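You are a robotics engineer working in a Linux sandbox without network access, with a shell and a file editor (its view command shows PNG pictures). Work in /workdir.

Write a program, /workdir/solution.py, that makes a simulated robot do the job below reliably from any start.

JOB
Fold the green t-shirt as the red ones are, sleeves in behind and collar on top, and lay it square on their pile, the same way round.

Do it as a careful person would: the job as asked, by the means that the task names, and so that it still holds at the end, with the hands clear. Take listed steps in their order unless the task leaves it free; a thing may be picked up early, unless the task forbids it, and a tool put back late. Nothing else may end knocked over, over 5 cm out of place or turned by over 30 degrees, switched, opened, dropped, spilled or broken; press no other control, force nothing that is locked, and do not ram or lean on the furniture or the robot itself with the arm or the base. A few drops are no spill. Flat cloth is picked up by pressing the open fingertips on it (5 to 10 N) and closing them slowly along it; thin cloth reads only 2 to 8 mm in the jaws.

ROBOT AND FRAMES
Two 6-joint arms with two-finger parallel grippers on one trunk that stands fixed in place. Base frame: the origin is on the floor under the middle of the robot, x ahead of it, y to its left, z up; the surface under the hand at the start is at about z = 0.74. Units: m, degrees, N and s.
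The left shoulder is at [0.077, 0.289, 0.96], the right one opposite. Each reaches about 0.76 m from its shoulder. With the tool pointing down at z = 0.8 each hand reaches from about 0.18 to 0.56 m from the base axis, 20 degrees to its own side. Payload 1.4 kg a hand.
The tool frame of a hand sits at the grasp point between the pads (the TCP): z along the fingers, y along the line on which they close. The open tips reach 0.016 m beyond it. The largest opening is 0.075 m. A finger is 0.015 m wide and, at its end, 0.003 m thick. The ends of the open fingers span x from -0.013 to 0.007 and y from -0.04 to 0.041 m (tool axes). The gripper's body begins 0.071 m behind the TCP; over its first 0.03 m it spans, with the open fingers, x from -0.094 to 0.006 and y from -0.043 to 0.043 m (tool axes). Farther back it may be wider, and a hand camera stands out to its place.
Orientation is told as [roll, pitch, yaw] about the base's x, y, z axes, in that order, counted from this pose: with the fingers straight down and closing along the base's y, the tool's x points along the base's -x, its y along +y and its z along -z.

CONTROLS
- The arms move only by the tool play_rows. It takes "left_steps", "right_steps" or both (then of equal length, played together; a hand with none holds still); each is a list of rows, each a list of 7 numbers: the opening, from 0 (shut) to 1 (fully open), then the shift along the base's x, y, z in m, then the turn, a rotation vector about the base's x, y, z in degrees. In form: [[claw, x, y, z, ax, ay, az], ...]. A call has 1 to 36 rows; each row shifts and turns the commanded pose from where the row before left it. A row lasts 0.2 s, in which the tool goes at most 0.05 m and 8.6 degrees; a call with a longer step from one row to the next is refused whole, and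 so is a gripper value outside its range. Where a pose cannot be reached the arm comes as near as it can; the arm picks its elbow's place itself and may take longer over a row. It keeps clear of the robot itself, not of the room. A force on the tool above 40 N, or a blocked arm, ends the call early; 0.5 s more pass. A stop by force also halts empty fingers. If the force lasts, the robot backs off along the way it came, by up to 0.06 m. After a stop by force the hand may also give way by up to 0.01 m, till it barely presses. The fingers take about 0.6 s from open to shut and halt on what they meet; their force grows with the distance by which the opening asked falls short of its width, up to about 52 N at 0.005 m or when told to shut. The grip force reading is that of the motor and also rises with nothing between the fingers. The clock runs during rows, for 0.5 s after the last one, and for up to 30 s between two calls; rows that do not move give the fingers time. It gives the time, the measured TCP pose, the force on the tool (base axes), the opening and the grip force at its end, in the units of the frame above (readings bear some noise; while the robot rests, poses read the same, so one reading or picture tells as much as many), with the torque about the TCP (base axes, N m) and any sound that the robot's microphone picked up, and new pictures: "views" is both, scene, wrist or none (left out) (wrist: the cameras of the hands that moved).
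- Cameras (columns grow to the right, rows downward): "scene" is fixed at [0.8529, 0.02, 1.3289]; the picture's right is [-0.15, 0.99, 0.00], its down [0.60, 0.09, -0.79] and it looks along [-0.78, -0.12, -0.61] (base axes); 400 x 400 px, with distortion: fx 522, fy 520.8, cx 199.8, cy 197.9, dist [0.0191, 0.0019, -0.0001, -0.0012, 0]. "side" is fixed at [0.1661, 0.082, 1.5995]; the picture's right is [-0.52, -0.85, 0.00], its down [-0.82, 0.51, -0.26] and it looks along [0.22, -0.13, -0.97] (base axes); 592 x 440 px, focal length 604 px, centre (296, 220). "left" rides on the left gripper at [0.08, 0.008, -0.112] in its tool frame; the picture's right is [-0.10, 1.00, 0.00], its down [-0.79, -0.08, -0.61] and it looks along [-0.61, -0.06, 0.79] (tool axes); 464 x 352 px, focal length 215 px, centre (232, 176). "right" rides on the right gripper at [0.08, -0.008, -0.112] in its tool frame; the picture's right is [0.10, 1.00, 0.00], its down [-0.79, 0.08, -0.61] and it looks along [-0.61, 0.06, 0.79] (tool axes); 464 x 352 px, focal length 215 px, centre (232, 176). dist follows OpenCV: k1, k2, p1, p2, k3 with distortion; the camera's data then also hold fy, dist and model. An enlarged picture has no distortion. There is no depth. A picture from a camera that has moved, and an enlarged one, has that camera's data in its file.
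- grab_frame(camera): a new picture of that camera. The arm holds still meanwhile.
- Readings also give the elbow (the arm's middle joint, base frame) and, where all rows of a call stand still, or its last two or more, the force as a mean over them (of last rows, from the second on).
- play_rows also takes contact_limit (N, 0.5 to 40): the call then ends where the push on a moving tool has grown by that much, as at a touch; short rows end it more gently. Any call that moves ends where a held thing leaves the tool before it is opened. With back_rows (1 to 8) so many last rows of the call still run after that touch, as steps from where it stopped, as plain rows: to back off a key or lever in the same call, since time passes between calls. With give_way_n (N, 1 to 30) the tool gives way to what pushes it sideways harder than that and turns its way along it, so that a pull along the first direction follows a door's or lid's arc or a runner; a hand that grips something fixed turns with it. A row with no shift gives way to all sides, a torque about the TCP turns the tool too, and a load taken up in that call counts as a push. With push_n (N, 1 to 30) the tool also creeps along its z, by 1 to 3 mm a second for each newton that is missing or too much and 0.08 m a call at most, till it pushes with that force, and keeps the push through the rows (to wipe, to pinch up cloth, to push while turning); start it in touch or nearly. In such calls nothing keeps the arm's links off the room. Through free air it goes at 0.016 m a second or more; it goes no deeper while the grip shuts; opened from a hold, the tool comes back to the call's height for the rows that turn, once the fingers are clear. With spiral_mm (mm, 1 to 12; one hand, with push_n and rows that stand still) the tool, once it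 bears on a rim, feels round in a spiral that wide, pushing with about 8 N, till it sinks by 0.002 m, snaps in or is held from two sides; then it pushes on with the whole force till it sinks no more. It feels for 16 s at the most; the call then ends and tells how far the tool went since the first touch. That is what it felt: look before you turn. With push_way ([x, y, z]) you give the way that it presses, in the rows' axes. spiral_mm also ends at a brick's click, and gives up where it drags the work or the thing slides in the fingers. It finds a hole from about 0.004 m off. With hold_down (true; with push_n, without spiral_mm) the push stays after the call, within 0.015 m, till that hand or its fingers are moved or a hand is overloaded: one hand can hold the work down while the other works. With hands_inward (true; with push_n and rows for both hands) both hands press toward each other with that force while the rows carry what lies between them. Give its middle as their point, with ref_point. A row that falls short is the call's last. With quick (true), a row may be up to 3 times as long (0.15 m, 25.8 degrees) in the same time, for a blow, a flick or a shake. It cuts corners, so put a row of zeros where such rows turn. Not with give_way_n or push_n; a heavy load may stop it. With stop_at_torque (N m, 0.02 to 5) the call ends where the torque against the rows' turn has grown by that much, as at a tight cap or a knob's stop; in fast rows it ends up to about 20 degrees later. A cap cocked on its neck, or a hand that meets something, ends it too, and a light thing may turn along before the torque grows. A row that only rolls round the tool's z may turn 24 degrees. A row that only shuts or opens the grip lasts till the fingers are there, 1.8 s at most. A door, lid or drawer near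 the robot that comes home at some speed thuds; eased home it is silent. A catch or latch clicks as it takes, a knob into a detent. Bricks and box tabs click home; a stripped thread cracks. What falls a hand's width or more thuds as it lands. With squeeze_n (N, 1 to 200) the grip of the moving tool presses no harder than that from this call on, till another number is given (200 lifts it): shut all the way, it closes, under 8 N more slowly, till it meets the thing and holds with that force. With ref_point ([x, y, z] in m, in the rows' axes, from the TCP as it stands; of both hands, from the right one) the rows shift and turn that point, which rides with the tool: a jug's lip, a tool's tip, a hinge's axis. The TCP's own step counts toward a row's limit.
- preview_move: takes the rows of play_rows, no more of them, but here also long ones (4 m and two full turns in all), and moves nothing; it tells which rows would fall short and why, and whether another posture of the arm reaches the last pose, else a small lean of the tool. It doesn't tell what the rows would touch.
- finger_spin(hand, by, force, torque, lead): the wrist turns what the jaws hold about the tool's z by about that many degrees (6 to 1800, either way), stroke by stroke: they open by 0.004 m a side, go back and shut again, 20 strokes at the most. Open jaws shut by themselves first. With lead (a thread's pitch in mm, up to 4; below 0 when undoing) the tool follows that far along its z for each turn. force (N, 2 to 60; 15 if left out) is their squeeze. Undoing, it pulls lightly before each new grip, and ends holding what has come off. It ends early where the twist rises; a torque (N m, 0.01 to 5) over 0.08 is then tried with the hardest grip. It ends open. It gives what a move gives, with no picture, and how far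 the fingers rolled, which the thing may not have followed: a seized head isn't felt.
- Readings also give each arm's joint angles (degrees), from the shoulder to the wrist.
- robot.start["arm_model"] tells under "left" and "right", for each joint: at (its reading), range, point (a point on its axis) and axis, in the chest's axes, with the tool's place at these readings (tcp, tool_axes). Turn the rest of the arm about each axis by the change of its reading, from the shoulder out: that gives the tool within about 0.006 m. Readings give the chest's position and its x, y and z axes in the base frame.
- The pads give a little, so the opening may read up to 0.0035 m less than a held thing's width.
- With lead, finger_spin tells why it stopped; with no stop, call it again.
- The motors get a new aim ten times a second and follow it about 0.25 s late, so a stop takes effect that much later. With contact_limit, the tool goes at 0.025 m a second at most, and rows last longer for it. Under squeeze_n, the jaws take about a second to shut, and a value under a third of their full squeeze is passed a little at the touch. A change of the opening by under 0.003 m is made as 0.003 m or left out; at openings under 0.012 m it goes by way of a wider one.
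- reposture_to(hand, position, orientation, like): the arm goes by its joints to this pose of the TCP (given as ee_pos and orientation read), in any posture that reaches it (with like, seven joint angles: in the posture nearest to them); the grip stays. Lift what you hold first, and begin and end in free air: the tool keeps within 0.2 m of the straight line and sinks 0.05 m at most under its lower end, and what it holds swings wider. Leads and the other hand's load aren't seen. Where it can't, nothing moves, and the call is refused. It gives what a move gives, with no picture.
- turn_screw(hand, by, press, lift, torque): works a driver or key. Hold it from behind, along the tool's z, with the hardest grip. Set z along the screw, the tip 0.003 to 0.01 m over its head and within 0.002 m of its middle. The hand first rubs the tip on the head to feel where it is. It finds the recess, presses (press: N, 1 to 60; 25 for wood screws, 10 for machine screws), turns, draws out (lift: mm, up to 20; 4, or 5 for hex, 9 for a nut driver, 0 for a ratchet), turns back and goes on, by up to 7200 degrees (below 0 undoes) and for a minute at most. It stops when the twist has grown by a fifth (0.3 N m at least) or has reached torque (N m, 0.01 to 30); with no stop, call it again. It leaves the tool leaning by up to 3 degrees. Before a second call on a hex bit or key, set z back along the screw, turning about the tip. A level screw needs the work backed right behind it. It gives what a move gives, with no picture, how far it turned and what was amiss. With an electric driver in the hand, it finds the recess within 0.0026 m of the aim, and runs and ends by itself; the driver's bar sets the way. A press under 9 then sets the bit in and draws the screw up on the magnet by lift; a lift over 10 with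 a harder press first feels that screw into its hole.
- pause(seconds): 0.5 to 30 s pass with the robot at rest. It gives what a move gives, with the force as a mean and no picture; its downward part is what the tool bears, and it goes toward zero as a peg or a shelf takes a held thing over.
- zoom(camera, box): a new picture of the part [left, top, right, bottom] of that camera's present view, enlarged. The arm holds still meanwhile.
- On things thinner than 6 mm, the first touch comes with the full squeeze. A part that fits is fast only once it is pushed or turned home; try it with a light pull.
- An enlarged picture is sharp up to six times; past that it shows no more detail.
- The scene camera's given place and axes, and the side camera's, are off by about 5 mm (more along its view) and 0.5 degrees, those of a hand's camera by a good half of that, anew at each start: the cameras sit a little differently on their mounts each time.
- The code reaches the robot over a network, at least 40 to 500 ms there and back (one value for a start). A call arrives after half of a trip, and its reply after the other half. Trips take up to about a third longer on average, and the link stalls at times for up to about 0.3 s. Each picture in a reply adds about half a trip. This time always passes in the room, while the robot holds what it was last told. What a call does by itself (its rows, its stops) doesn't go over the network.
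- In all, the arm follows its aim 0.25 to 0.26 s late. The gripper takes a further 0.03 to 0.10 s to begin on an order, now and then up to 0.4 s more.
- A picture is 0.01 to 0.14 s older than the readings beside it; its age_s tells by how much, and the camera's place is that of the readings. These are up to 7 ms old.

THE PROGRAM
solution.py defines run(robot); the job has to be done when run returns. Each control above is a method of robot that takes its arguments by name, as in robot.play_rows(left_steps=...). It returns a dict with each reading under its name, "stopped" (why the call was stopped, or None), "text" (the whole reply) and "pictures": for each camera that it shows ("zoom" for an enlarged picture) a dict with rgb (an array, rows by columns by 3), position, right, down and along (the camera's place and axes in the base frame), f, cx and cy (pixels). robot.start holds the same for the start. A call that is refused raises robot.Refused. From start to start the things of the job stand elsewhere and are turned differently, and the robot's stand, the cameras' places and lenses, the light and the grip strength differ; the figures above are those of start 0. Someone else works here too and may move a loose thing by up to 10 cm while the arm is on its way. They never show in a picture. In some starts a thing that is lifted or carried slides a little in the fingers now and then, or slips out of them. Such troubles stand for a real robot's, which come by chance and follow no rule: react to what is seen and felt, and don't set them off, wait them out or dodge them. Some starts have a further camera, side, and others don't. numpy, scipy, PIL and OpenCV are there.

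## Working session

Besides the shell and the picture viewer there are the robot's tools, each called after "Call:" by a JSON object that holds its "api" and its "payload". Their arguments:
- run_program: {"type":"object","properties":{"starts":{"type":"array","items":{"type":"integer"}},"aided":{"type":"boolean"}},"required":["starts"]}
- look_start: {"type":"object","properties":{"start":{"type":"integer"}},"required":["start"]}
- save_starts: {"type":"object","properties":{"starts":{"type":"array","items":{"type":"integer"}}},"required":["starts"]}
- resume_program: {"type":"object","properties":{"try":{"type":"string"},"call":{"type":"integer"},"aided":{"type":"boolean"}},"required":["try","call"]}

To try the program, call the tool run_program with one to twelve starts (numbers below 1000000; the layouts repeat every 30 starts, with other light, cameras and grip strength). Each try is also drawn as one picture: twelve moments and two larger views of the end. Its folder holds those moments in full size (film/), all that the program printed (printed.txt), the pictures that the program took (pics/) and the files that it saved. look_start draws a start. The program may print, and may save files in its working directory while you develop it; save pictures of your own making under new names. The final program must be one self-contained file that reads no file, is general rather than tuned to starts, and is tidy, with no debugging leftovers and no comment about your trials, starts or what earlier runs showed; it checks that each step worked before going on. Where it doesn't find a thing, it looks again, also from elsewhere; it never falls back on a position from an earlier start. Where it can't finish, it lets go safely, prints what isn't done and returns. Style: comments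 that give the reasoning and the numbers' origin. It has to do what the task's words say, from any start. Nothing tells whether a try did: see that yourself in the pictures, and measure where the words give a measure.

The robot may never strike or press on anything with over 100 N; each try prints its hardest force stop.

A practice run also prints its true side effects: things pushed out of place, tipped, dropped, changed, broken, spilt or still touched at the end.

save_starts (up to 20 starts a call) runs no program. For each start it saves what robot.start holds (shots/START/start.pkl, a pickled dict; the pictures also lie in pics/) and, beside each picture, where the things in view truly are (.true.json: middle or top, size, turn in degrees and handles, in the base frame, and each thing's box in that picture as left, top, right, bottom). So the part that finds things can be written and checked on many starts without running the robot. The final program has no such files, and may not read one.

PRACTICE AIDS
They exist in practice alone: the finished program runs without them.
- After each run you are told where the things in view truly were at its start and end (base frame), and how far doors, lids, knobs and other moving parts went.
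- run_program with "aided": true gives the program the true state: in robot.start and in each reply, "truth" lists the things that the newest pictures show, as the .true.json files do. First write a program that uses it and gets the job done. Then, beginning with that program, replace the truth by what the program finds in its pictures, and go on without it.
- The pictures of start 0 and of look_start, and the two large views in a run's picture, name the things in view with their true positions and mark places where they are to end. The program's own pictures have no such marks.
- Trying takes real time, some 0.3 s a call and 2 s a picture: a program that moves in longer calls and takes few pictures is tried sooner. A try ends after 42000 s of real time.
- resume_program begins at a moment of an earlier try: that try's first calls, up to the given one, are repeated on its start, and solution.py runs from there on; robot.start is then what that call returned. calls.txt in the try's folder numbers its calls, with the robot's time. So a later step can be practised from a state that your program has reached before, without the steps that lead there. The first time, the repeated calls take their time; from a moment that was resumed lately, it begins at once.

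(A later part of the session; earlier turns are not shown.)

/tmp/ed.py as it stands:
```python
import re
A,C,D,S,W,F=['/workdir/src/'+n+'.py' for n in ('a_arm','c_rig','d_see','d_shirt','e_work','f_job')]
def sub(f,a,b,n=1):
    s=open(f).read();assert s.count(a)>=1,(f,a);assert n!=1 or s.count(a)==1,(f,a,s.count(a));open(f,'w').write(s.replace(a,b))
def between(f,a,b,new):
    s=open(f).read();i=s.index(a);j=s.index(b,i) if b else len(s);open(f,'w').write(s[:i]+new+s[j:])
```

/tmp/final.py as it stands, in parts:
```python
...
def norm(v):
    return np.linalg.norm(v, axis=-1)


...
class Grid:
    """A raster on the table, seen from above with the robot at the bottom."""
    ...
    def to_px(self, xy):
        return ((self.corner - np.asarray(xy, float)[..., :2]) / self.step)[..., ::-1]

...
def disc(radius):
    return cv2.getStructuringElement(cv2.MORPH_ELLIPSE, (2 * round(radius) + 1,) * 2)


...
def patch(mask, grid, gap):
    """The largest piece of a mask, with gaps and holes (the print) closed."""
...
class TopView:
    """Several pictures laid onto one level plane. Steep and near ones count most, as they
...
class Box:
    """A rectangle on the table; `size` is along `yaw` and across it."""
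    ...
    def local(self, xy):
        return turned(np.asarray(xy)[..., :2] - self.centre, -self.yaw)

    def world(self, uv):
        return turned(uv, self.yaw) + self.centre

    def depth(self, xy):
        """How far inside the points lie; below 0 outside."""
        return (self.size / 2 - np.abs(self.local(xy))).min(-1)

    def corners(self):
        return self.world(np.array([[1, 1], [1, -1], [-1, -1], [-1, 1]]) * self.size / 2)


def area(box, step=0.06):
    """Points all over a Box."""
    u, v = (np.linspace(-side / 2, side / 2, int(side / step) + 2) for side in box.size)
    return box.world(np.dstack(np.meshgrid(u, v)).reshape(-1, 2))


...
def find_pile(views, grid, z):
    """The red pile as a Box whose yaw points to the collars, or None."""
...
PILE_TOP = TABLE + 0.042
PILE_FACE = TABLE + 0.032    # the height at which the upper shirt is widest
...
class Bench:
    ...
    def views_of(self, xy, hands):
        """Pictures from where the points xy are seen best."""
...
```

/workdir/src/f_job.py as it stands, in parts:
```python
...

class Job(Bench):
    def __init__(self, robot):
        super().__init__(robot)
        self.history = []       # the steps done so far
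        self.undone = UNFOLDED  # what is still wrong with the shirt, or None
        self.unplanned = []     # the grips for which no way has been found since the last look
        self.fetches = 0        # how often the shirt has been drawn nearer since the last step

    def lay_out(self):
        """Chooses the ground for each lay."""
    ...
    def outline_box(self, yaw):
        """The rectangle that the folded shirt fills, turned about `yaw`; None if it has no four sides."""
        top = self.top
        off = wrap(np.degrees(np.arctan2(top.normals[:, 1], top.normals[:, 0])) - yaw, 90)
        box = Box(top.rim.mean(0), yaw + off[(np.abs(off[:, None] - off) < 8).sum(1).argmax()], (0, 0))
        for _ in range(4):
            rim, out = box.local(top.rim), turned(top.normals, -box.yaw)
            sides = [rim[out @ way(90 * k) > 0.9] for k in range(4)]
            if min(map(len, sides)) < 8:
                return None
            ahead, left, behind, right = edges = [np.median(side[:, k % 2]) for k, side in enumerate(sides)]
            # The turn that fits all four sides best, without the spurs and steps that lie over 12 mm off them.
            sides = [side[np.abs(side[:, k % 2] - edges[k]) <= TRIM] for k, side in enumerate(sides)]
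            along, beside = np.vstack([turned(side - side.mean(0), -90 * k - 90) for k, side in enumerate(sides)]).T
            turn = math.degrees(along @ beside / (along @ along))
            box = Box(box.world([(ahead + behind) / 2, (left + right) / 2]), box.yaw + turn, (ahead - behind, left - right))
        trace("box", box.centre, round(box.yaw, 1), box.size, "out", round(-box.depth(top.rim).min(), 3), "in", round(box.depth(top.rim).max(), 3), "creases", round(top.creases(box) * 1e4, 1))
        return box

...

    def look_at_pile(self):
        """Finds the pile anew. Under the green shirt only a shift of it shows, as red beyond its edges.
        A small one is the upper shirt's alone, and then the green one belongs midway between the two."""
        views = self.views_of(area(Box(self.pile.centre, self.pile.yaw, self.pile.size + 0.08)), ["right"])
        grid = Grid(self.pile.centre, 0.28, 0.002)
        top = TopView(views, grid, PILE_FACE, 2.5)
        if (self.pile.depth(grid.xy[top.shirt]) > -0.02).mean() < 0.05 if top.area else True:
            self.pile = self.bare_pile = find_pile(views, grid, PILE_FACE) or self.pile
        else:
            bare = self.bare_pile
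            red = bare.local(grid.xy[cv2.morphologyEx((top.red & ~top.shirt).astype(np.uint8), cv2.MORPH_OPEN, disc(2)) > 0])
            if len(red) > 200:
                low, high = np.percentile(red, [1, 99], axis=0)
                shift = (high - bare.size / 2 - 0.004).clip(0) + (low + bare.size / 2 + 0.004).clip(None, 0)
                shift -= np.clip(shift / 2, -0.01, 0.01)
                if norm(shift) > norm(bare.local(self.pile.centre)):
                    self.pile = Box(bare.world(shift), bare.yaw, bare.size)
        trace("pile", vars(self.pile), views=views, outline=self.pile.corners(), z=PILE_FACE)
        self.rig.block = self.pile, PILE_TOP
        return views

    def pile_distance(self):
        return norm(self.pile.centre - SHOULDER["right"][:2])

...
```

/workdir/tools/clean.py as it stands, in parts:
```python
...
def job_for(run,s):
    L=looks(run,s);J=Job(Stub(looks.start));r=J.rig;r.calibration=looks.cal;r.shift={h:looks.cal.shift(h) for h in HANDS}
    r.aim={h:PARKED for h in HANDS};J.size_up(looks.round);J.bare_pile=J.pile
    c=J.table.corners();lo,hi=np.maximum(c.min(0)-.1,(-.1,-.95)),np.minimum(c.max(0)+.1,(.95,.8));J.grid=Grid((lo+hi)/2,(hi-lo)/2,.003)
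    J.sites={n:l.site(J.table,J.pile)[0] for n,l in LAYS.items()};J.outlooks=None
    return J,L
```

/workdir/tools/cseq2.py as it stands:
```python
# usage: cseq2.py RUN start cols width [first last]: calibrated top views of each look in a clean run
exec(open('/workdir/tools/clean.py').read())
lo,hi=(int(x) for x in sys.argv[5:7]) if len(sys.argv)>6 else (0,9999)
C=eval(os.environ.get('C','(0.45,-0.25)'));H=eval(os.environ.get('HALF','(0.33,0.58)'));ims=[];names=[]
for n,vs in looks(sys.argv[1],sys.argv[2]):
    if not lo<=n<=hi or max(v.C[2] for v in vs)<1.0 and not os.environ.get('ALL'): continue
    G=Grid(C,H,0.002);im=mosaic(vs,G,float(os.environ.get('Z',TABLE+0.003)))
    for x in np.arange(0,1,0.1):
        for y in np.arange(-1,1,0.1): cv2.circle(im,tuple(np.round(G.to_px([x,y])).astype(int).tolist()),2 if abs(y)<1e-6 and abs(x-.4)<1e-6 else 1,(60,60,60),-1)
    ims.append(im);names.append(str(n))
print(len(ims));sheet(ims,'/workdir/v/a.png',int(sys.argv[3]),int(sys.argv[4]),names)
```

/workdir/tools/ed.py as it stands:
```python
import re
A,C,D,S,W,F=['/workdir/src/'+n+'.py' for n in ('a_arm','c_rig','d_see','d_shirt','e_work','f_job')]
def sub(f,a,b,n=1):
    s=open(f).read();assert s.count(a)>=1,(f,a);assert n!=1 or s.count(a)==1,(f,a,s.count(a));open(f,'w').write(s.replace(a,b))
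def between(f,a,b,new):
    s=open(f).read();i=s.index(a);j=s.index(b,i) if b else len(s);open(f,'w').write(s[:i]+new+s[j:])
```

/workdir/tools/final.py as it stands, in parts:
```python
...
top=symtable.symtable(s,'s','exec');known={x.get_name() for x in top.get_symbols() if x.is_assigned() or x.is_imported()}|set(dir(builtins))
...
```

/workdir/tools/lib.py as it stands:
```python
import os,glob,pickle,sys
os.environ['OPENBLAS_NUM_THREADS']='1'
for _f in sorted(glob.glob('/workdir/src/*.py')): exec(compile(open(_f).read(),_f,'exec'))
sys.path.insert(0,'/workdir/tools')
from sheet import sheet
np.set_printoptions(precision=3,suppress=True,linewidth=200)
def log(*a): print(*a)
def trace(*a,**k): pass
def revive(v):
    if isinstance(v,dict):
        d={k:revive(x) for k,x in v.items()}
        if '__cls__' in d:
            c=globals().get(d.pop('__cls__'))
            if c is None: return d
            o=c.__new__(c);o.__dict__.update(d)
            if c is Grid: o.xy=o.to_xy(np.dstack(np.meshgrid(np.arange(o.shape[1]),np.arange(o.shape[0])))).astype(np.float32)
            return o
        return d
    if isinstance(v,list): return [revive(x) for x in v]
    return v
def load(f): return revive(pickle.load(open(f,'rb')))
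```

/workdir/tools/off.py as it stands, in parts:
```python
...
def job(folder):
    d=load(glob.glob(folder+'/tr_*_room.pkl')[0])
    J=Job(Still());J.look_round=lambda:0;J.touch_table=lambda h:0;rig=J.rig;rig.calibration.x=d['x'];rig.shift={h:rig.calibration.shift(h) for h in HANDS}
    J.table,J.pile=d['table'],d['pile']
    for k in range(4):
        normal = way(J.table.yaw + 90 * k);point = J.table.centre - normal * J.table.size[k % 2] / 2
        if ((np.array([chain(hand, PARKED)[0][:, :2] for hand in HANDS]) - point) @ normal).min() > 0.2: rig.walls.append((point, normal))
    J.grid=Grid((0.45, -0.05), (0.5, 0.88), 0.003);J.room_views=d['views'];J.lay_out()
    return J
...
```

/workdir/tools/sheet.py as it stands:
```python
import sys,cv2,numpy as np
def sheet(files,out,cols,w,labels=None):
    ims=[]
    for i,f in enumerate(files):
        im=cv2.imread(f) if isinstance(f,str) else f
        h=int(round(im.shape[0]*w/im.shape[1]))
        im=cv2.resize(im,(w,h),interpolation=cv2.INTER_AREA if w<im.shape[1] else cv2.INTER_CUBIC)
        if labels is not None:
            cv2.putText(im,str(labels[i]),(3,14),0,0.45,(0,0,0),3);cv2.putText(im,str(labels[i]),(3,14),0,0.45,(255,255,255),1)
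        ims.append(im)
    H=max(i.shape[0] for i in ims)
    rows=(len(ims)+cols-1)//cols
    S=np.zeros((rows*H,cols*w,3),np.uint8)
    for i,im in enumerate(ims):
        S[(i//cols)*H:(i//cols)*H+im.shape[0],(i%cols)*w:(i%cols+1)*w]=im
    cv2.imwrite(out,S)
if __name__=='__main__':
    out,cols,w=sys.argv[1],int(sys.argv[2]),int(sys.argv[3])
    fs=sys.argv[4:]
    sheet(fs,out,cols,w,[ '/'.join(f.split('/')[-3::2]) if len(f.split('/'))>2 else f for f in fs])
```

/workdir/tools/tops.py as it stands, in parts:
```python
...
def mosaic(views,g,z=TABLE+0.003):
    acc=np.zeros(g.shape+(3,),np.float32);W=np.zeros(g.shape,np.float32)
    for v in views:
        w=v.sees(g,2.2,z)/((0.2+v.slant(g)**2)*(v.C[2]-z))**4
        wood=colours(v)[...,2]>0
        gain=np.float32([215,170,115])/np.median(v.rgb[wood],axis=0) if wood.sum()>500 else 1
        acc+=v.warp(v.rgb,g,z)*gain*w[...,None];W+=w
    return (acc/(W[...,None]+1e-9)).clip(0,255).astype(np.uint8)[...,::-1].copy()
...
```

```bash
cd /workdir; cat tools/tops.py | head -40; cat > /tmp/t90.py <<'E'
exec(open('/workdir/tools/clean.py').read())
D=pickle.load(open('/workdir/data/rims.pkl','rb'))
class T:
    def creases(s,b): return 0
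def fit(e,trim):
    global TRIM
    TRIM=trim
    J=Job.__new__(Job);J.top=T();J.top.rim,J.top.normals=e[2],e[3]
    return J.outline_box(e[4])
for e in D:
    a,b=fit(e,1),fit(e,.012)
    if (a is None)!=(b is None): print(e[0],e[1],a,b);continue
    if a is None: continue
    if abs(a.yaw-b.yaw)>1.5 or not np.isfinite(b.yaw): print(e[0],e[1],round(a.yaw,1),round(b.yaw,1),a.size.round(3),b.size.round(3), round(norm(a.centre-b.centre),3))
E
python3 /tmp/t90.py
```

```text
# usage: tops.py out cols width glob...  : top-view mosaics of trace files with outline and truth
exec(open('/workdir/tools/lib.py').read())
def mosaic(views,g,z=TABLE+0.003):
    acc=np.zeros(g.shape+(3,),np.float32);W=np.zeros(g.shape,np.float32)
    for v in views:
        w=v.sees(g,2.2,z)/((0.2+v.slant(g)**2)*(v.C[2]-z))**4
        wood=colours(v)[...,2]>0
        gain=np.float32([215,170,115])/np.median(v.rgb[wood],axis=0) if wood.sum()>500 else 1
        acc+=v.warp(v.rgb,g,z)*gain*w[...,None];W+=w
    return (acc/(W[...,None]+1e-9)).clip(0,255).astype(np.uint8)[...,::-1].copy()
def draw(f,centre=None,half=(0.3,0.36),step=0.0018):
    d=load(f);views=d['views']
    o=d.get('outline')
    if centre is None: centre=(o.max(0)+o.min(0))/2 if o is not None and len(o) else (0.42,0)
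    g=Grid(centre,half,step);im=mosaic(views,g,d.get('z',TABLE+0.003));P=lambda p:tuple(np.round(g.to_px(p)).astype(int).tolist())
    for x in np.arange(0,1,0.1):
        for y in np.arange(-1,1,0.1): cv2.circle(im,P([x,y]),2 if abs(y)<1e-6 and abs(x-.4)<1e-6 else 1,(60,60,60),-1)
    if o is not None and len(o): cv2.polylines(im,[np.round(g.to_px(o)).astype(np.int32)],True,(255,255,0),1)
    t=d.get('truth')
    if t:
        for k,p in enumerate(t['own_corners']): cv2.circle(im,P(p),4,(0,0,255) if k<2 else (255,0,0),2)
        cv2.circle(im,P(t['neck']),4,(255,0,255),2)
    for h,p in d.get('tips',{}).items():
        if p[2]<0.95: cv2.drawMarker(im,P(p),(0,255,255),0,10,2)
    for poly in d.get('lines',[]): cv2.polylines(im,[np.round(g.to_px(poly)).astype(np.int32)],False,(0,255,255),1)
    for p in d.get('marks',[]): cv2.drawMarker(im,P(p),(255,255,255),1,8,1)
    return im
if __name__=='__main__':
    fs=[f for a in sys.argv[4:] for f in sorted(glob.glob(a))]
    sheet([draw(f) for f in fs],sys.argv[1],int(sys.argv[2]),int(sys.argv[3]),[f.split('start')[1].replace('tr_','')[:-4] for f in fs])
328:357 half 79.0 97.3 [0.172 0.194] [0.181 0.202] 0.008
328:815 half 82.7 98.8 [0.175 0.193] [0.183 0.201] 0.007
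329:210 half 95.2 93.5 [0.218 0.191] [0.218 0.193] 0.001
027:106:187_af strip -82.1 -79.5 [0.413 0.198] [0.412 0.195] 0.002
027:159:306_af strip -91.8 -93.3 [0.382 0.185] [0.38  0.184] 0.0
027:46:332_aft strip -84.9 -82.3 [0.403 0.207] [0.405 0.203] 0.002
027:46:349_aft half 98.8 97.2 [0.203 0.215] [0.202 0.217] 0.0
027:76:192_aft strip -85.1 -80.6 [0.407 0.2  ] [0.409 0.203] 0.004
027:76:223_aft half 99.4 96.6 [0.204 0.211] [0.203 0.212] 0.001
028:136:192_af strip -81.8 -79.3 [0.408 0.189] [0.409 0.191] 0.0
028:166:190_af strip -80.5 -77.4 [0.386 0.179] [0.386 0.178] 0.0
028:190:219_af strip -137.8 -133.7 [0.397 0.184] [0.403 0.167] 0.001
029:196:458_af strip -84.1 -81.6 [0.414 0.188] [0.414 0.186] 0.001
029:250:247_af strip -128.5 -124.2 [0.409 0.179] [0.409 0.166] 0.003
029:250:279_af half 57.1 53.9 [0.179 0.197] [0.177 0.198] 0.001
030:199:205_af half 90.2 88.3 [0.214 0.197] [0.213 0.195] 0.0
030:199:223_af pile 1.1 -0.7 [0.214 0.191] [0.214 0.192] 0.001
030:207:252_af pile 4.3 6.2 [0.186 0.193] [0.184 0.193] 0.001
030:226:192_af strip -83.6 -80.0 [0.413 0.187] [0.412 0.184] 0.001
030:226:237_af across 68.2 66.4 [0.189 0.188] [0.188 0.189] 0.0
032:256:219_af strip -87.3 -83.2 [0.401 0.19 ] [0.4   0.183] 0.002
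032:256:254_af half 118.8 102.0 [0.171 0.183] [0.186 0.181] 0.01
032:256:268_af across 59.1 56.8 [0.178 0.186] [0.179 0.185] 0.001
032:256:455_af strip -85.6 -82.8 [0.402 0.192] [0.401 0.189] 0.001
032:286:223_af strip -83.2 -80.1 [0.408 0.194] [0.407 0.19 ] 0.002
032:286:282_af pile 50.0 51.5 [0.198 0.186] [0.198 0.186] 0.0
032:340:333_af strip -133.4 -129.4 [0.405 0.187] [0.407 0.181] 0.002
032:346:180_af strip -84.6 -80.0 [0.407 0.186] [0.406 0.187] 0.0
032:346:239_af pile 46.0 48.4 [0.193 0.195] [0.192 0.195] 0.001
032:376:185_af strip -85.5 -81.3 [0.408 0.186] [0.407 0.181] 0.003
032:376:220_af half 97.1 94.5 [0.189 0.205] [0.187 0.208] 0.001
032:376:234_af across 65.9 64.4 [0.204 0.207] [0.204 0.207] 0.001
032:376:265_af nudge 56.7 54.7 [0.195 0.209] [0.196 0.21 ] 0.001
032:376:273_af nudge 58.2 55.5 [0.194 0.208] [0.195 0.209] 0.001
032:400:400_af strip -129.8 -123.2 [0.406 0.19 ] [0.412 0.167] 0.007
032:406:197_af strip -82.3 -84.0 [0.41  0.182] [0.41  0.184] 0.001
032:406:228_af half 119.0 102.5 [0.176 0.178] [0.181 0.188] 0.005
032:436:212_af across 72.0 70.0 [0.183 0.194] [0.181 0.193] 0.0
```

```bash
cd /workdir; python3 -c "import numpy;print(numpy.__version__)"; python3 - <<'E'
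exec(open('/workdir/tools/ed.py').read())
sub(F,"<= TRIM]","<= 0.012]")
E
cat > /tmp/t91.py <<'E'
exec(open('/workdir/tools/clean.py').read())
J,L=job_for('033','330')
ims=[];names=[]
for n,vs in L:
    if n<205 or max(v.C[2] for v in vs)<1.0: continue
    g=Grid((.36,-.44),.25,.0012);ims.append(mosaic(vs,g,PILE_FACE));names.append(str(n))
    cv2.polylines(ims[-1],[np.round(g.to_px(J.pile.corners())).astype(np.int32)],True,(255,0,255),1)
print(vars(J.pile))
sheet(ims,'/workdir/v/a.png',4,450,names)
E
python3 /tmp/t91.py
```

```text
2.3.5
{'centre': array([ 0.406, -0.43 ]), 'yaw': 0.0, 'size': array([0.208, 0.184])}
```

View /workdir/v/a.png

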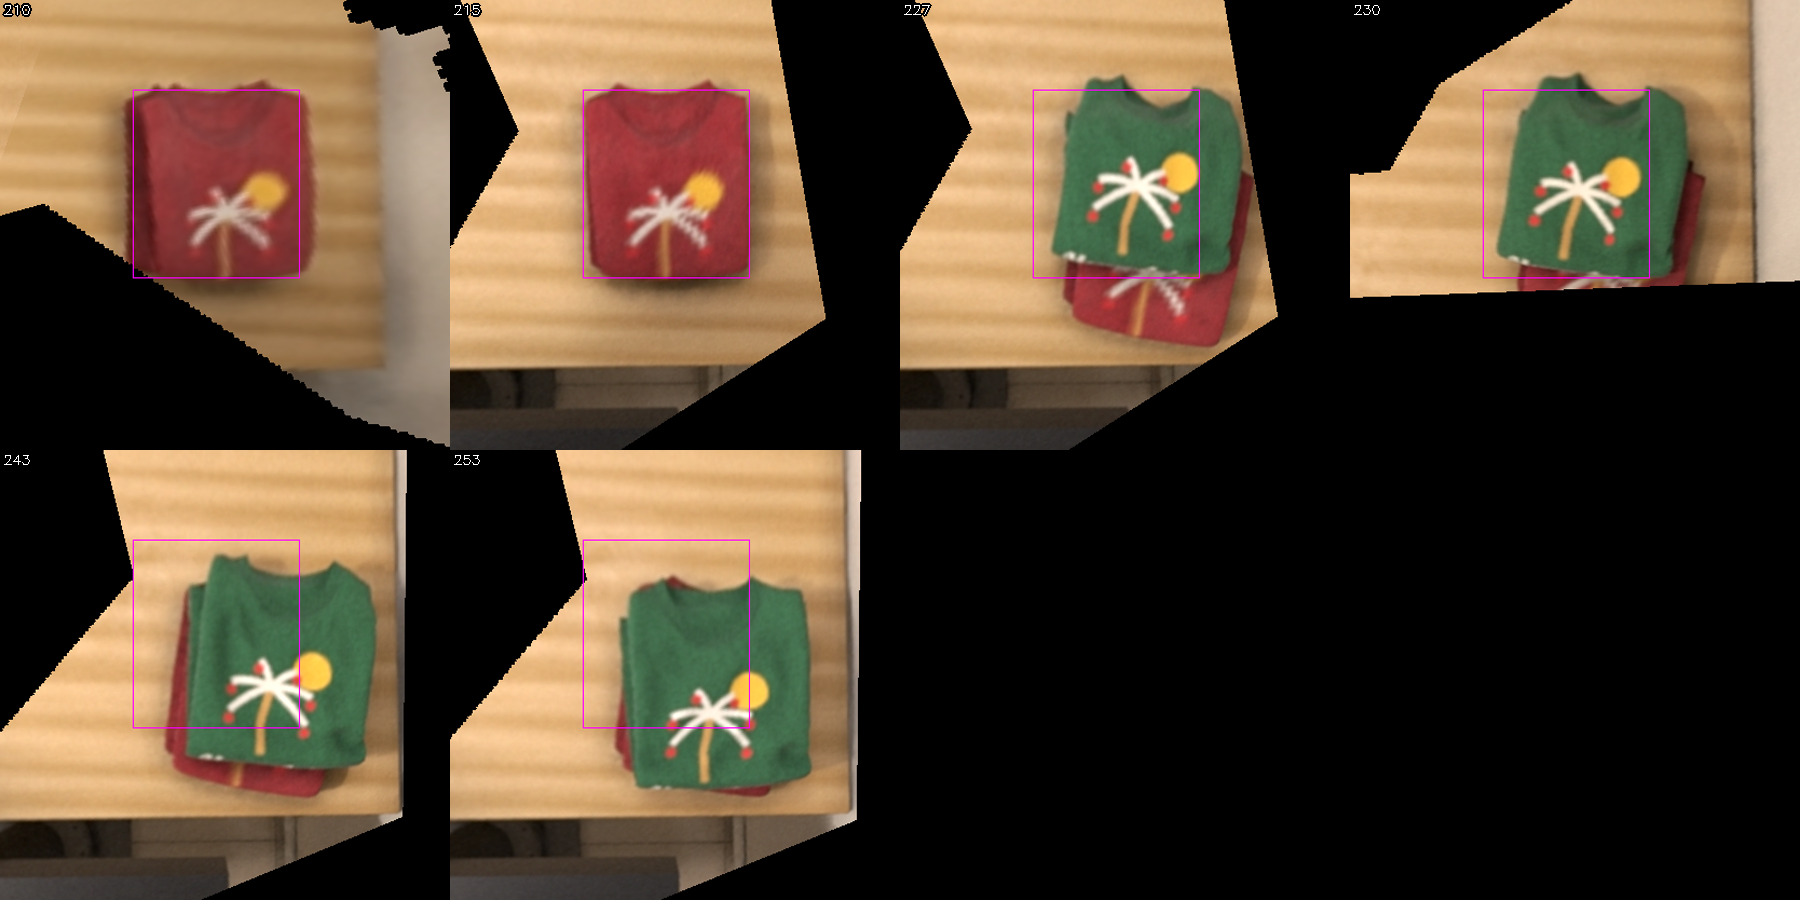

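```bash
cd /workdir; python3 - <<'E'
exec(open('/workdir/tools/ed.py').read())
between(F,"    def look_at_pile(self):","    def pile_distance(self):",'''    def look_at_pile(self):
        """Finds the pile anew. Under the green shirt only a shift of it shows, as red beyond its edges.
        A small one is the upper shirt's alone, and then the green one belongs midway between the two."""
        views = self.views_of(area(Box(self.pile.centre, self.pile.yaw, self.pile.size + 0.08)), ["right"])
        grid, bare = Grid(self.pile.centre, 0.28, 0.002), self.bare_pile
        top = TopView(views, grid, PILE_FACE, 2.5)
        red = grid.xy[cv2.morphologyEx((top.red & ~top.shirt).astype(np.uint8), cv2.MORPH_OPEN, disc(2)) > 0]
        if (self.pile.depth(grid.xy[top.shirt]) > -0.02).mean() < 0.05 if top.area else True:
            self.pile = self.bare_pile = find_pile(views, grid, PILE_FACE) or self.pile
        elif len(red) > 200:
            shift = bare.local(covering(bare, 0, red).centre)
            if norm(shift) > 0.03:
                # The whole pile has been moved, and may be turned too. The right turn leaves least of it over bare table.
                table = grid.xy[top.seen & ~patch(top.red | top.shirt, grid, 0.03)[0]]
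                self.pile = self.bare_pile = min((covering(bare, turn, red) for turn in sorted(range(-30, 31, 2), key=abs)),
                                                 key=lambda box: (box.depth(table) > 0).sum() + (box.depth(red) < 0).sum())
            elif norm(shift := shift - np.clip(shift / 2, -0.01, 0.01)) > norm(bare.local(self.pile.centre)):
                self.pile = Box(bare.world(shift), bare.yaw, bare.size)
        trace("pile", vars(self.pile), views=views, outline=self.pile.corners(), z=PILE_FACE)
        self.rig.block = self.pile, PILE_TOP
        return views

''')
sub(F,'''class Job(Bench):
''','''def covering(box, turn, xy):
    """A Box turned, and shifted as little as will cover the points; 4 mm of them may be its sides, seen aslant."""
    box = Box(box.centre, box.yaw + turn, box.size)
    low, high = np.percentile(box.local(xy), [1, 99], axis=0)
    return Box(box.world((high - box.size / 2 - 0.004).clip(0) + (low + box.size / 2 + 0.004).clip(None, 0)), box.yaw, box.size)


class Job(Bench):
''')
E
cat > /tmp/t92.py <<'E'
exec(open('/workdir/tools/clean.py').read())
J,L=job_for('033','330')
ims=[];names=[]
J.views_of=lambda xy,h: cur
for n,vs in L:
    if n<213 or max(v.C[2] for v in vs)<1.0: continue
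    cur=vs;J.look_at_pile();print(n,vars(J.pile))
    g=Grid((.36,-.44),.25,.0012);ims.append(mosaic(vs,g,PILE_FACE));names.append(str(n))
    cv2.polylines(ims[-1],[np.round(g.to_px(J.pile.corners())).astype(np.int32)],True,(255,0,255),1)
sheet(ims,'/workdir/v/a.png',5,380,names)
E
python3 /tmp/t92.py; ls runs/030_start199 | head -60; cat tools/lib.py | head -50
```

```text
215 {'centre': array([ 0.406, -0.432]), 'yaw': 2.3373100757598877, 'size': array([0.208, 0.178])}
227 {'centre': array([ 0.344, -0.476]), 'yaw': -13.662689924240112, 'size': array([0.208, 0.178])}
230 {'centre': array([ 0.344, -0.476]), 'yaw': -13.662689924240112, 'size': array([0.208, 0.178])}
243 {'centre': array([ 0.344, -0.476]), 'yaw': -13.662689924240112, 'size': array([0.208, 0.178])}
253 {'centre': array([ 0.344, -0.476]), 'yaw': -13.662689924240112, 'size': array([0.208, 0.178])}
calls.txt
film.png
log.txt
printed.txt
s_178_fold_scene.jpg
s_179_fold_side.jpg
s_180_fold_left.jpg
s_181_fold_right.jpg
s_195_fold_scene.jpg
s_196_fold_side.jpg
s_197_fold_left.jpg
s_198_fold_right.jpg
s_214_tow_side.jpg
s_215_tow_right.jpg
solution.py
tr_079_room.pkl
tr_088_after_start.pkl
tr_091_hover.pkl
tr_100_trail.pkl
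tr_103_hover.pkl
tr_120_after_spread.pkl
tr_125_hover.pkl
tr_135_after_hem.pkl
tr_140_hover.pkl
tr_155_after_side.pkl
tr_160_hover.pkl
tr_171_after_over.pkl
tr_176_hover.pkl
tr_188_after_strip.pkl
tr_193_hover.pkl
tr_205_after_half.pkl
tr_208_pile.pkl
tr_211_hover.pkl
tr_223_after_pile.pkl
tr_223_pile.pkl
import os,glob,pickle,sys
os.environ['OPENBLAS_NUM_THREADS']='1'
for _f in sorted(glob.glob('/workdir/src/*.py')): exec(compile(open(_f).read(),_f,'exec'))
sys.path.insert(0,'/workdir/tools')
from sheet import sheet
np.set_printoptions(precision=3,suppress=True,linewidth=200)
def log(*a): print(*a)
def trace(*a,**k): pass
def revive(v):
        d={k:revive(x) for k,x in v.items()}
        if '__cls__' in d:
            c=globals().get(d.pop('__cls__'))
            if c is None: return d
            o=c.__new__(c);o.__dict__.update(d)
            if c is Grid: o.xy=o.to_xy(np.dstack(np.meshgrid(np.arange(o.shape[1]),np.arange(o.shape[0])))).astype(np.float32)
            return o
        return d
    if isinstance(v,list): return [revive(x) for x in v]
    return v
def load(f): return revive(pickle.load(open(f,'rb')))
```

View /workdir/v/a.png

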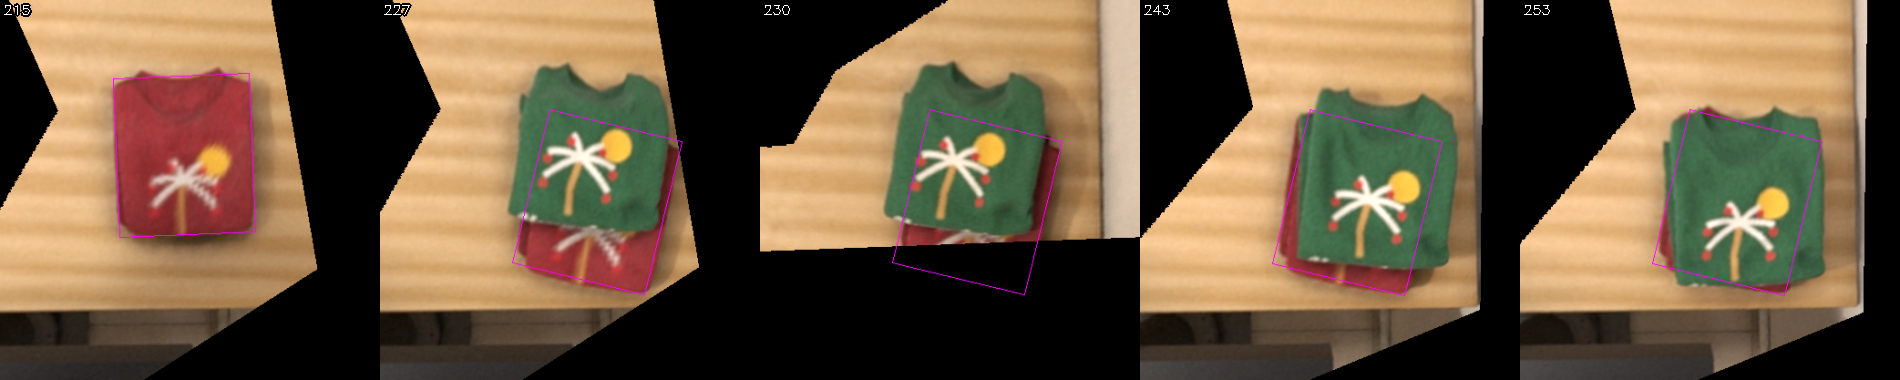

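```bash
cd /workdir; cat > /tmp/t93.py <<'E'
exec(open('/workdir/tools/clean.py').read())
import re,textwrap
src=open('/workdir/old/src_033/f_job.py').read();i=src.index('    def look_at_pile(self):');j=src.index('    def pile_distance(self):')
exec(textwrap.dedent(src[i:j]).replace('def look_at_pile','def old_look'))
n=0
for d in sorted(glob.glob('/workdir/runs/02[6-9]_*')+glob.glob('/workdir/runs/03[02]_*')):
    fs=sorted(glob.glob(d+'/tr_???_pile.pkl'))
    if not fs: continue
    room=load(glob.glob(d+'/tr_*_room.pkl')[0])
    Js=[]
    for k in range(2):
        J=Job.__new__(Job);J.pile=J.bare_pile=room['pile'];J.rig=type('R',(),{})();Js.append(J)
    for f in fs:
        vs=load(f)['views']
        for J in Js: J.views_of=lambda xy,h: vs
        old_look(Js[0]);Js[1].look_at_pile();a,b=Js[0].pile,Js[1].pile;n+=1
        if norm(a.centre-b.centre)>.001 or abs(a.yaw-b.yaw)>.1: print(f,a.centre,round(a.yaw,1),b.centre,round(b.yaw,1),'bare',Js[0].bare_pile.centre)
print(n)
E
python3 /tmp/t93.py
```

```text
189
```

```bash
cd /workdir; cat src/c_rig.py; python3 /tmp/t50.py 033 325
```

```text
# ---------------------------------------------------------------- moving

# The platform that bears the arms: its front, top and half width, and how far each ball
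# of `body` must keep from it. These are the bounds at which preview_move objects.
PLATFORM = np.array([0.175, 0.93, 0.45])
PLATFORM_MARGINS = np.array([0.025, 0, 0, 0.072, 0, 0, 0, 0, 0.016, 0.072, 0.05, 0.05, 0.05, 0])
WRIST_TURN = 105    # the last joint's range, less what its offset may take
CLEAR = 0.02        # the gap between the arms below which the robot may refuse to go on
PARKED = np.array([-5, -5, 95, 80, 90, 0], float)      # high, drawn in, before its own shoulder


def stance(yaw, lean):
    """Tool axes for fingers closing across `yaw`, their tips swung toward `lean` by its length in degrees."""
    return Rotation.from_rotvec([lean[1], -lean[0], 0], degrees=True).as_matrix() @ rz(yaw) @ DOWN


class Rig:
    """The robot with its calibration. Postures (q) are joint readings;
    poses are the true place of the fingertips and the tool's true axes."""

    def __init__(self, robot):
        self.robot, self.reply = robot, robot.start
        self.calibration = Calibration()
        self.shift = {hand: np.zeros(3) for hand in HANDS}
        self.aim = {hand: self.posture(hand) for hand in HANDS}     # what the motors were last told
        self.doubt = 0                                              # how far off that may be
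        self.grip = {hand: float(self.width(hand) > 0.02) for hand in HANDS}
        self.walls = []     # pairs of a point on the wall and its normal into the room
        self.block = None   # the pile's Box and the height of its top

    def posture(self, hand):
        return np.delete(self.reply[hand + "_joint angles"], 2)

    def width(self, hand):
        return self.reply[hand + "_gripper_width"]

    def holds(self, hand):
        """Shut fingers read 0 with nothing between them, and 1 mm or more with a single hem."""
        return self.grip[hand] == 0 and self.width(hand) > 0.0006

    def pose(self, hand, q=None):
        q = self.posture(hand) if q is None else q
        p, R = forward(hand, q + self.calibration.offset(hand, q))
        return p + R @ TIP + self.shift[hand], R

    def tip(self, hand, q=None):
        return self.pose(hand, q)[0]

    def allowed(self, hand, q):
        """Inside the joints' ranges, short of the straight elbow (where small steps
        swing the joints), off the robot's own platform, the table and the pile, and 3 cm off the walls."""
        if (q < LOW + 2.5).any() or (q > HIGH - 2.5).any() or q[2] < 33:
            return False
        centres, radii = body(hand, q)
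        beyond = (np.c_[centres[:, 0], centres[:, 2], np.abs(centres[:, 1])] - PLATFORM)[:len(PLATFORM_MARGINS)]
        beyond[8, 1] += 0.06    # the camera is let closer to the platform's top
        if (norm(beyond.clip(0)) + beyond.max(1).clip(None, 0) < PLATFORM_MARGINS).any():
            return False
        if (centres[3:, 2] - radii[3:]).min() < min(TABLE, centres[0, 2]):
            return False
        if self.block and ((self.block[0].depth(centres) > -radii) & (centres[:, 2] - radii < self.block[1]))[3:].any():
            return False
        return self.off_walls(centres, radii) > 0.03

    def off_walls(self, centres, radii):
        return min((((centres[:, :2] - point) @ normal - radii).min() for point, normal in self.walls), default=1)

    def solve(self, hand, p, R, bend=0):
        """The posture for a true pose, with the elbow at `bend` or more; or None."""
        q = inverse(hand, p - R @ TIP - self.shift[hand], R)
        if q is None:
            return None
        q = q - self.calibration.offset(hand, q)
        return q if q[2] >= bend and self.allowed(hand, q) else None

    def least_tilt(self, hand, p, axes, least, most, bend=0):
        """The least tilt for which `axes(tilt)` can be had at p, with its posture."""
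        step = 8
        for tilt in np.r_[np.arange(least, most, step), most]:
            q = self.solve(hand, p, axes(tilt), bend)
            if q is not None:
                while tilt > least and step > 1:
                    step /= 2
                    less = self.solve(hand, p, axes(tilt - step), bend)
                    tilt, q = (tilt, q) if less is None else (tilt - step, less)
                return tilt, q
        return None, None

    def reach(self, hand, p, yaw, lean=(0, 0)):
        """A posture for carrying, or None. `yaw` and `lean` are kept as far as the arm allows:
        far off the tips have to swing outward, and close to the robot inward. High up, where the
        hands move fast, the elbow stays bent if it can: a straight one makes friction read as force."""
        bends = (46, 0) if p[2] > TABLE + 0.2 else (0,)
        q = self.solve(hand, p, stance(yaw, lean), bends[0])
        if q is not None:
            return q
        out = heading(p - SHOULDER[hand])
        twist = np.clip(yaw - out, -WRIST_TURN, WRIST_TURN)
        for less, share, bend, most in itertools.product((0, 25), (1, 0.6, 0) if any(lean) else (0,), bends, (110, -30)):
            yaw, swing = out + twist - less * np.sign(twist), way(out) * np.sign(most)
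            q = self.least_tilt(hand, p, lambda tilt: stance(yaw, np.multiply(lean, share) + tilt * swing), 0, abs(most), bend)[1]
            if q is not None:
                return q
        return None

    def calibrate(self, views):
        """Returns the number of features that bear the calibration out."""
        count = self.calibration.fit(views)
        self.shift = {hand: self.calibration.shift(hand) for hand in HANDS}
        return count

    def view(self, camera):
        """A hand may go on moving for a second after its motors read at rest, and a picture
        is older than the place given with it. So it counts once the next shows the same."""
        picture = self.robot.grab_frame(camera=camera)["pictures"][camera]
        for _ in range(10 * (camera in HANDS)):
            before, picture = picture, self.robot.grab_frame(camera=camera)["pictures"][camera]
            if stir(before["rgb"], picture["rgb"]) < 0.5:
                break
            trace("moving", camera, stir(before["rgb"], picture["rgb"]))
        view = self.calibration.place(View(camera, picture, self.posture(camera) if camera in HANDS else None))
        for hand in set(HANDS) - {camera}:
            view.hide(*body(hand, self.posture(hand)))
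        return view

    def rows(self, hand, postures, grips):
        poses = [forward(hand, q) for q in (self.aim[hand], *postures)]
        return [[float(grip), *(p1 - p0).tolist(), *Rotation.from_matrix(R1 @ R0.T).as_rotvec(degrees=True).tolist()]
                for (p0, R0), (p1, R1), grip in zip(poses, poses[1:], grips)]

    def play(self, postures, grips=None):
        """Plays one row for each posture (hand -> list). Rows are steps, so one that falls short
        leaves the aim that much in doubt; past 12 mm in all, going on could end in a blow.
        A hand that has lost its cloth goes on; one that has met something does not."""
        count, first = len(next(iter(postures.values()))), 0
        grips = {hand: np.broadcast_to((grips or {}).get(hand, self.grip[hand]), count) for hand in postures}
        while first < count:
            last = min(first + 36, count)
            steps = {hand + "_steps": self.rows(hand, postures[hand][first:last], grips[hand][first:last]) for hand in postures}
            rows = np.vstack(list(steps.values()))
            length = max(norm(rows[:, 1:4]).max() / 0.0495, norm(rows[:, 4:]).max() / 8.5)
            if length > 3:
                raise Trouble("a step is too long")
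            self.reply = self.robot.play_rows(quick=bool(length > 1), **steps)
            text, stopped = self.reply["text"], self.reply["stopped"]
            cut = re.search(r"(?:out of reach|stopped).*?row (\d+)", text)
            first = first + max(1, int(cut[1])) if cut else last
            self.doubt += sum(float(short) + 0.002 for short in re.findall(r"short by ([\d.]+) m", text))
            for hand in postures:
                self.aim[hand] = self.posture(hand) if stopped else postures[hand][first - 1]
                self.grip[hand] = float(grips[hand][first - 1])
            if re.search("force|blocked", str(stopped)) or self.doubt > 0.012:
                raise Trouble("an arm was held up on its way")

    def reset(self, postures):
        """Sends the arms to postures outright and not in steps, so that their aim is known again."""
        for hand, q in postures.items():
            p, R = forward(hand, q)
            self.reply = self.robot.reposture_to(hand=hand, position=p.tolist(), like=np.insert(q, 2, 0).tolist(),
                                                 orientation=Rotation.from_matrix(R @ DOWN).as_euler("xyz", degrees=True).tolist())
            self.aim[hand] = self.posture(hand) if self.reply["stopped"] else q
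            trace("reset", hand, self.posture(hand) - q)
        self.doubt = 0

    def shove(self, rises, grip=None):
        """Moves hands (hand -> m) straight up or down, from wherever they are."""
        count = max(3, math.ceil(max(map(abs, rises.values())) / 0.02))
        self.grip.update({} if grip is None else dict.fromkeys(rises, grip))
        self.reply = self.robot.play_rows(**{hand + "_steps": [[self.grip[hand], 0, 0, float(rise) / count, 0, 0, 0]] * count
                                             for hand, rise in rises.items()})

    def lag(self, hand):
        """How far the fingertips are from where they were told to be."""
        return self.tip(hand, self.aim[hand]) - self.tip(hand)

    def arrives(self, hand):
        """In free air a hand ends within 6 mm of its aim, though at full stretch it may take a second more."""
        if norm(self.lag(hand)) > 0.011:
            self.reply = self.robot.pause(seconds=1)
        return norm(self.lag(hand)) < 0.016

    def spaced(self, routes, speed):
        """Routes (hand -> equally many postures) cut into rows at about `speed` m/s.
        The joints go straight from posture to posture, so they stay in their ranges."""
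        if any(q is None for route in routes.values() for q in route):
            raise Trouble("a place on the way is out of reach")
        routes = {hand: np.array([self.aim[hand], *route]) for hand, route in routes.items()}
        knots = np.arange(len(next(iter(routes.values()))))
        fine = np.linspace(0, knots[-1], 4 * knots[-1] + 1)
        rows = np.full(len(fine) - 1, 1e-4)
        for hand, route in routes.items():
            poses = [forward(hand, q) for q in np.array([np.interp(fine, knots, joint) for joint in route.T]).T]
            tips = np.array([p + R @ TIP for p, R in poses]) + self.shift[hand]
            shift, sinks = norm(np.diff(tips, axis=0)), -np.diff(tips[:, 2])
            # The last centimetres above the table go slowly, since a touch at over 3 cm/s is a knock.
            rows = np.maximum(rows, sinks / (0.2 * (0.03 + 3 * (tips[1:, 2] - TABLE - 0.005).clip(0))))
            turns = Rotation.from_matrix([R for _, R in poses])
            turn = np.degrees((turns[1:] * turns[:-1].inv()).magnitude())
            rows = np.maximum(rows, np.maximum(shift / (0.2 * speed), turn / min(20, max(8, 45 * speed))))
        clock = np.r_[0, np.cumsum(rows)]
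        stops = np.interp(np.linspace(0, clock[-1], math.ceil(clock[-1]) + 1)[1:], clock, fine)
        return {hand: list(np.array([np.interp(stops, knots, joint) for joint in route.T]).T)
                for hand, route in routes.items()}

    def move(self, routes, speed=0.24, grips=None, rest=0):
        self.play({hand: path + path[-1:] * rest for hand, path in self.spaced(routes, speed).items()}, grips)

    def keep_clear(self, routes, start=None):
        """Whether the arms keep clear of each other and of the walls along the routes."""
        def room(both):
            return min(gap(dict(zip(HANDS, both))), *(self.off_walls(*body(*arm)) for arm in zip(HANDS, both)))
        count = len(next(iter(routes.values())))
        start = dict(self.aim, **(start or {}))
        knots = np.stack([[start[hand], *routes.get(hand, [start[hand]] * count)] for hand in HANDS], 1)
        least = min(CLEAR, room(knots[0]) - 1e-6)
        return all(room(both) >= least for a, b in zip(knots, knots[1:])
                   for both in np.linspace(a, b, math.ceil(np.abs(b - a).max() / 12) + 1)[1:])

    def travel(self, goals, grips=None, rest=0):
        """Takes empty hands to postures: straight, one after the other, or by way of parking."""
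        if self.doubt and not any(self.holds(hand) for hand in HANDS):
            self.reset(dict(self.aim))
        goals = dict(self.aim, **goals)
        ways = {}
        for hand, goal in goals.items():
            here, halfway = self.aim[hand], [(self.aim[hand] + goal) / 2]
            ways[hand] = [halfway + [goal], [goal, goal], [here, goal]] + [[PARKED, goal]] * (not self.holds(hand))
        for picks in sorted(itertools.product(*(range(len(ways[hand])) for hand in HANDS)), key=sum):
            routes = {hand: ways[hand][pick] for hand, pick in zip(HANDS, picks)}
            routes = {hand: route for hand, route in routes.items() if np.abs(np.array(route) - self.aim[hand]).max() > 0}
            if not routes:
                return
            if self.keep_clear(routes):
                return self.move(routes, 0.45, grips, rest)
        raise Trouble("the arms are in each other's way")
== 325 table [0.692 0.213] 44.0 [0.792 1.104] walls [(array([ 1.07, -0.18]), array([-0.7,  0.7])), (array([0.98, 0.49]), array([-0.7, -0.7]))]
294 half [0.486 0.204] 64 [0.229 0.192] tow ([160, 152, 144, 136, 129, 119], 119, 50, np.float64(0.75)) spot -11 37.0 turn -36 hand turn -15 last heading -90 | land (array([-0.011, -0.   ]), np.float64(12.1), array([0.222, 0.194]))
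```

```bash
cd /workdir; cat src/a_arm.py; python3 tools/cseq2.py 033 325 6 310 190 300
```

```text
import itertools
import math
import re
from contextlib import suppress

import cv2
import numpy as np
from scipy.ndimage import gaussian_filter1d
from scipy.spatial.transform import Rotation

TABLE = 0.74        # height of the table top, as the task gives it
HANDS = ("left", "right")
SIDE = {"left": 1, "right": -1}
OTHER = {"left": "right", "right": "left"}


class Trouble(Exception):
    """A step did not work; the text says which."""


class Miss(Trouble):
    """The cloth was not taken up. It lies as it did, and the hands are above it."""


# ---------------------------------------------------------------- geometry

def rx(deg):
    c, s = math.cos(math.radians(deg)), math.sin(math.radians(deg))
    return np.array([[1, 0, 0], [0, c, -s], [0, s, c]])


def ry(deg):
    c, s = math.cos(math.radians(deg)), math.sin(math.radians(deg))
    return np.array([[c, 0, s], [0, 1, 0], [-s, 0, c]])


def rz(deg):
    c, s = math.cos(math.radians(deg)), math.sin(math.radians(deg))
    return np.array([[c, -s, 0], [s, c, 0], [0, 0, 1]])


def turned(points, deg):
    """Points in the plane, turned about the origin."""
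    return np.asarray(points, float) @ rz(deg)[:2, :2].T


def heading(v):
    return math.degrees(math.atan2(v[1], v[0]))


def way(deg):
    return turned([1, 0], deg)


def wrap(deg, period=360):
    return (deg + period / 2) % period - period / 2


def norm(v):
    return np.linalg.norm(v, axis=-1)


def unit(v):
    return v / (norm(v)[..., None] + 1e-12)


def at(xy, z):
    return np.array([xy[0], xy[1], z])


# ---------------------------------------------------------------- the arms
# Link sizes and joint ranges are those of robot.start["arm_model"], with its
# empty third joint left out. Both arms are alike but for the joints' signs.

LOW = np.array([-148, -88, 2, -88, 2, -118])
HIGH = np.array([173, 118, 175, 88, 178, 118])
UPPER_ARM = 0.264
FOREARM = np.array([0.245, 0, 0.06])
WRIST = 0.074
TOOL = np.array([0.044, 0, 0.1663])     # from the wrist's centre to the TCP
FLANGE = np.array([[0, 0, 1], [0, 1, 0], [-1, 0, 0]])
TIP = np.array([-0.003, 0, 0.016])      # from the TCP to the middle of the fingertips
CAMERA = np.array([0.08, 0, -0.112])    # from the TCP to the hand's camera
DOWN = np.diag([-1, 1, -1])             # tool axes with the fingers straight down
SHOULDER = {hand: np.array([0.06, 0.3 * SIDE[hand], 0.96]) for hand in HANDS}


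def chain(hand, q):
    """Shoulder, elbow, both wrist joints and TCP, and the tool's axes."""
    R = rz(-SIDE[hand] * q[0])
    shoulder = SHOULDER[hand] + 0.02 * R[:, 0]
    R = R @ ry(q[1])
    elbow = shoulder + UPPER_ARM * R[:, 2]
    R = R @ ry(q[2] - 90)
    wrist = elbow + R @ FOREARM
    R = R @ ry(q[3])
    centre = wrist + WRIST * R[:, 0]
    R = R @ rz(SIDE[hand] * (q[4] - 90)) @ rx(-SIDE[hand] * q[5]) @ FLANGE
    return np.array([shoulder, elbow, wrist, centre, centre + R @ TOOL]), R


def forward(hand, q):
    joints, R = chain(hand, q)
    return joints[-1], R


def inverse(hand, p, R):
    """Joint angles (elbow up) for a tool pose; None where the arm is too short."""
    w = p - R @ TOOL - SHOULDER[hand]
    azimuth = heading(w)
    M = rz(-azimuth) @ R @ FLANGE.T
    pitch = (math.atan2(-M[2, 0], M[0, 0]) + math.pi / 2) % math.tau - math.pi / 2
    out = math.hypot(w[0], w[1]) - 0.02 - WRIST * math.cos(pitch)
    up = w[2] + WRIST * math.sin(pitch)
    d, fore = math.hypot(out, up), math.hypot(*FOREARM)
    if not 0.03 < d < UPPER_ARM + fore:
        return None
    lift = math.atan2(out, up) - math.acos((UPPER_ARM**2 + d * d - fore**2) / (2 * UPPER_ARM * d))
    bend = math.acos((d * d - UPPER_ARM**2 - fore**2) / (2 * UPPER_ARM * fore))
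    bend += math.atan2(FOREARM[2], FOREARM[0])
    s = SIDE[hand]
    return np.degrees([-s * math.radians(azimuth), lift, bend, pitch - lift - bend + math.pi / 2,
                       math.pi / 2 + s * math.asin(max(-1, min(1, M[1, 0]))),
                       -s * math.atan2(-M[1, 2], M[1, 1])])


def lever(hand, q):
    """How hard the arm's own weight turns each joint, about 1 at full stretch."""
    (shoulder, elbow, wrist, _, tcp), R = chain(hand, q)
    out = rz(-SIDE[hand] * q[0])[:, 0]
    mass = tcp - R @ [0.044, 0, 0.09]
    return np.array([0, (mass + 0.5 * elbow - 1.5 * shoulder) @ out / 0.5, (mass - elbow) @ out / 0.3,
                     (mass - wrist) @ out / 0.15, math.cos(math.radians(q[4])), 0])


# Balls (tool axes, radius) round the fingers, the housing and the camera.
GRIPPER_BALLS = np.array([
    [0, 0, 0.01, 0.02], [0, 0.035, -0.045, 0.018], [0, -0.035, -0.045, 0.018], [-0.044, 0, -0.11, 0.054],
    [-0.005, 0.045, -0.09, 0.02], [-0.005, -0.045, -0.09, 0.02], [-0.085, 0.045, -0.095, 0.011],
    [-0.085, -0.045, -0.095, 0.011], [0.085, 0, -0.12, 0.025]])


def body(hand, q):
    """Balls (centres, radii) that cover the gripper, the wrist, the arm back to
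    the shoulder and, last, the motor that stands out from the wrist."""
    (shoulder, elbow, wrist, centre, tcp), R = chain(hand, q)
    motor = centre + 0.065 * rz(-SIDE[hand] * q[0]) @ ry(q[1] + q[2] + q[3] - 90)[:, 2]
    arm = [centre, *np.linspace(wrist, elbow, 5), *np.linspace(elbow, shoulder, 5)[1:], motor]
    return np.vstack([tcp + GRIPPER_BALLS[:, :3] @ R.T, arm]), np.r_[GRIPPER_BALLS[:, 3], [0.06] * 10, 0.028]


def gap(postures):
    """The least distance between the two arms."""
    (a, a_radii), (b, b_radii) = (body(hand, postures[hand]) for hand in HANDS)
    return (norm(a[:, None] - b) - a_radii[:, None] - b_radii).min()


def strain(hand, q, force):
    """How far beyond q the motors must aim for the fingertips to push with `force`.
    The joints are springs: 80 N m a radian in the arm, 10 in the wrist."""
    def tip(q):
        p, R = forward(hand, q)
        return p + R @ TIP
    travel = np.array([tip(q + step) - tip(q) for step in np.eye(6) * 0.01]) / math.radians(0.01)
    return np.degrees(travel @ force / [80, 80, 80, 10, 10, 10])
12
```

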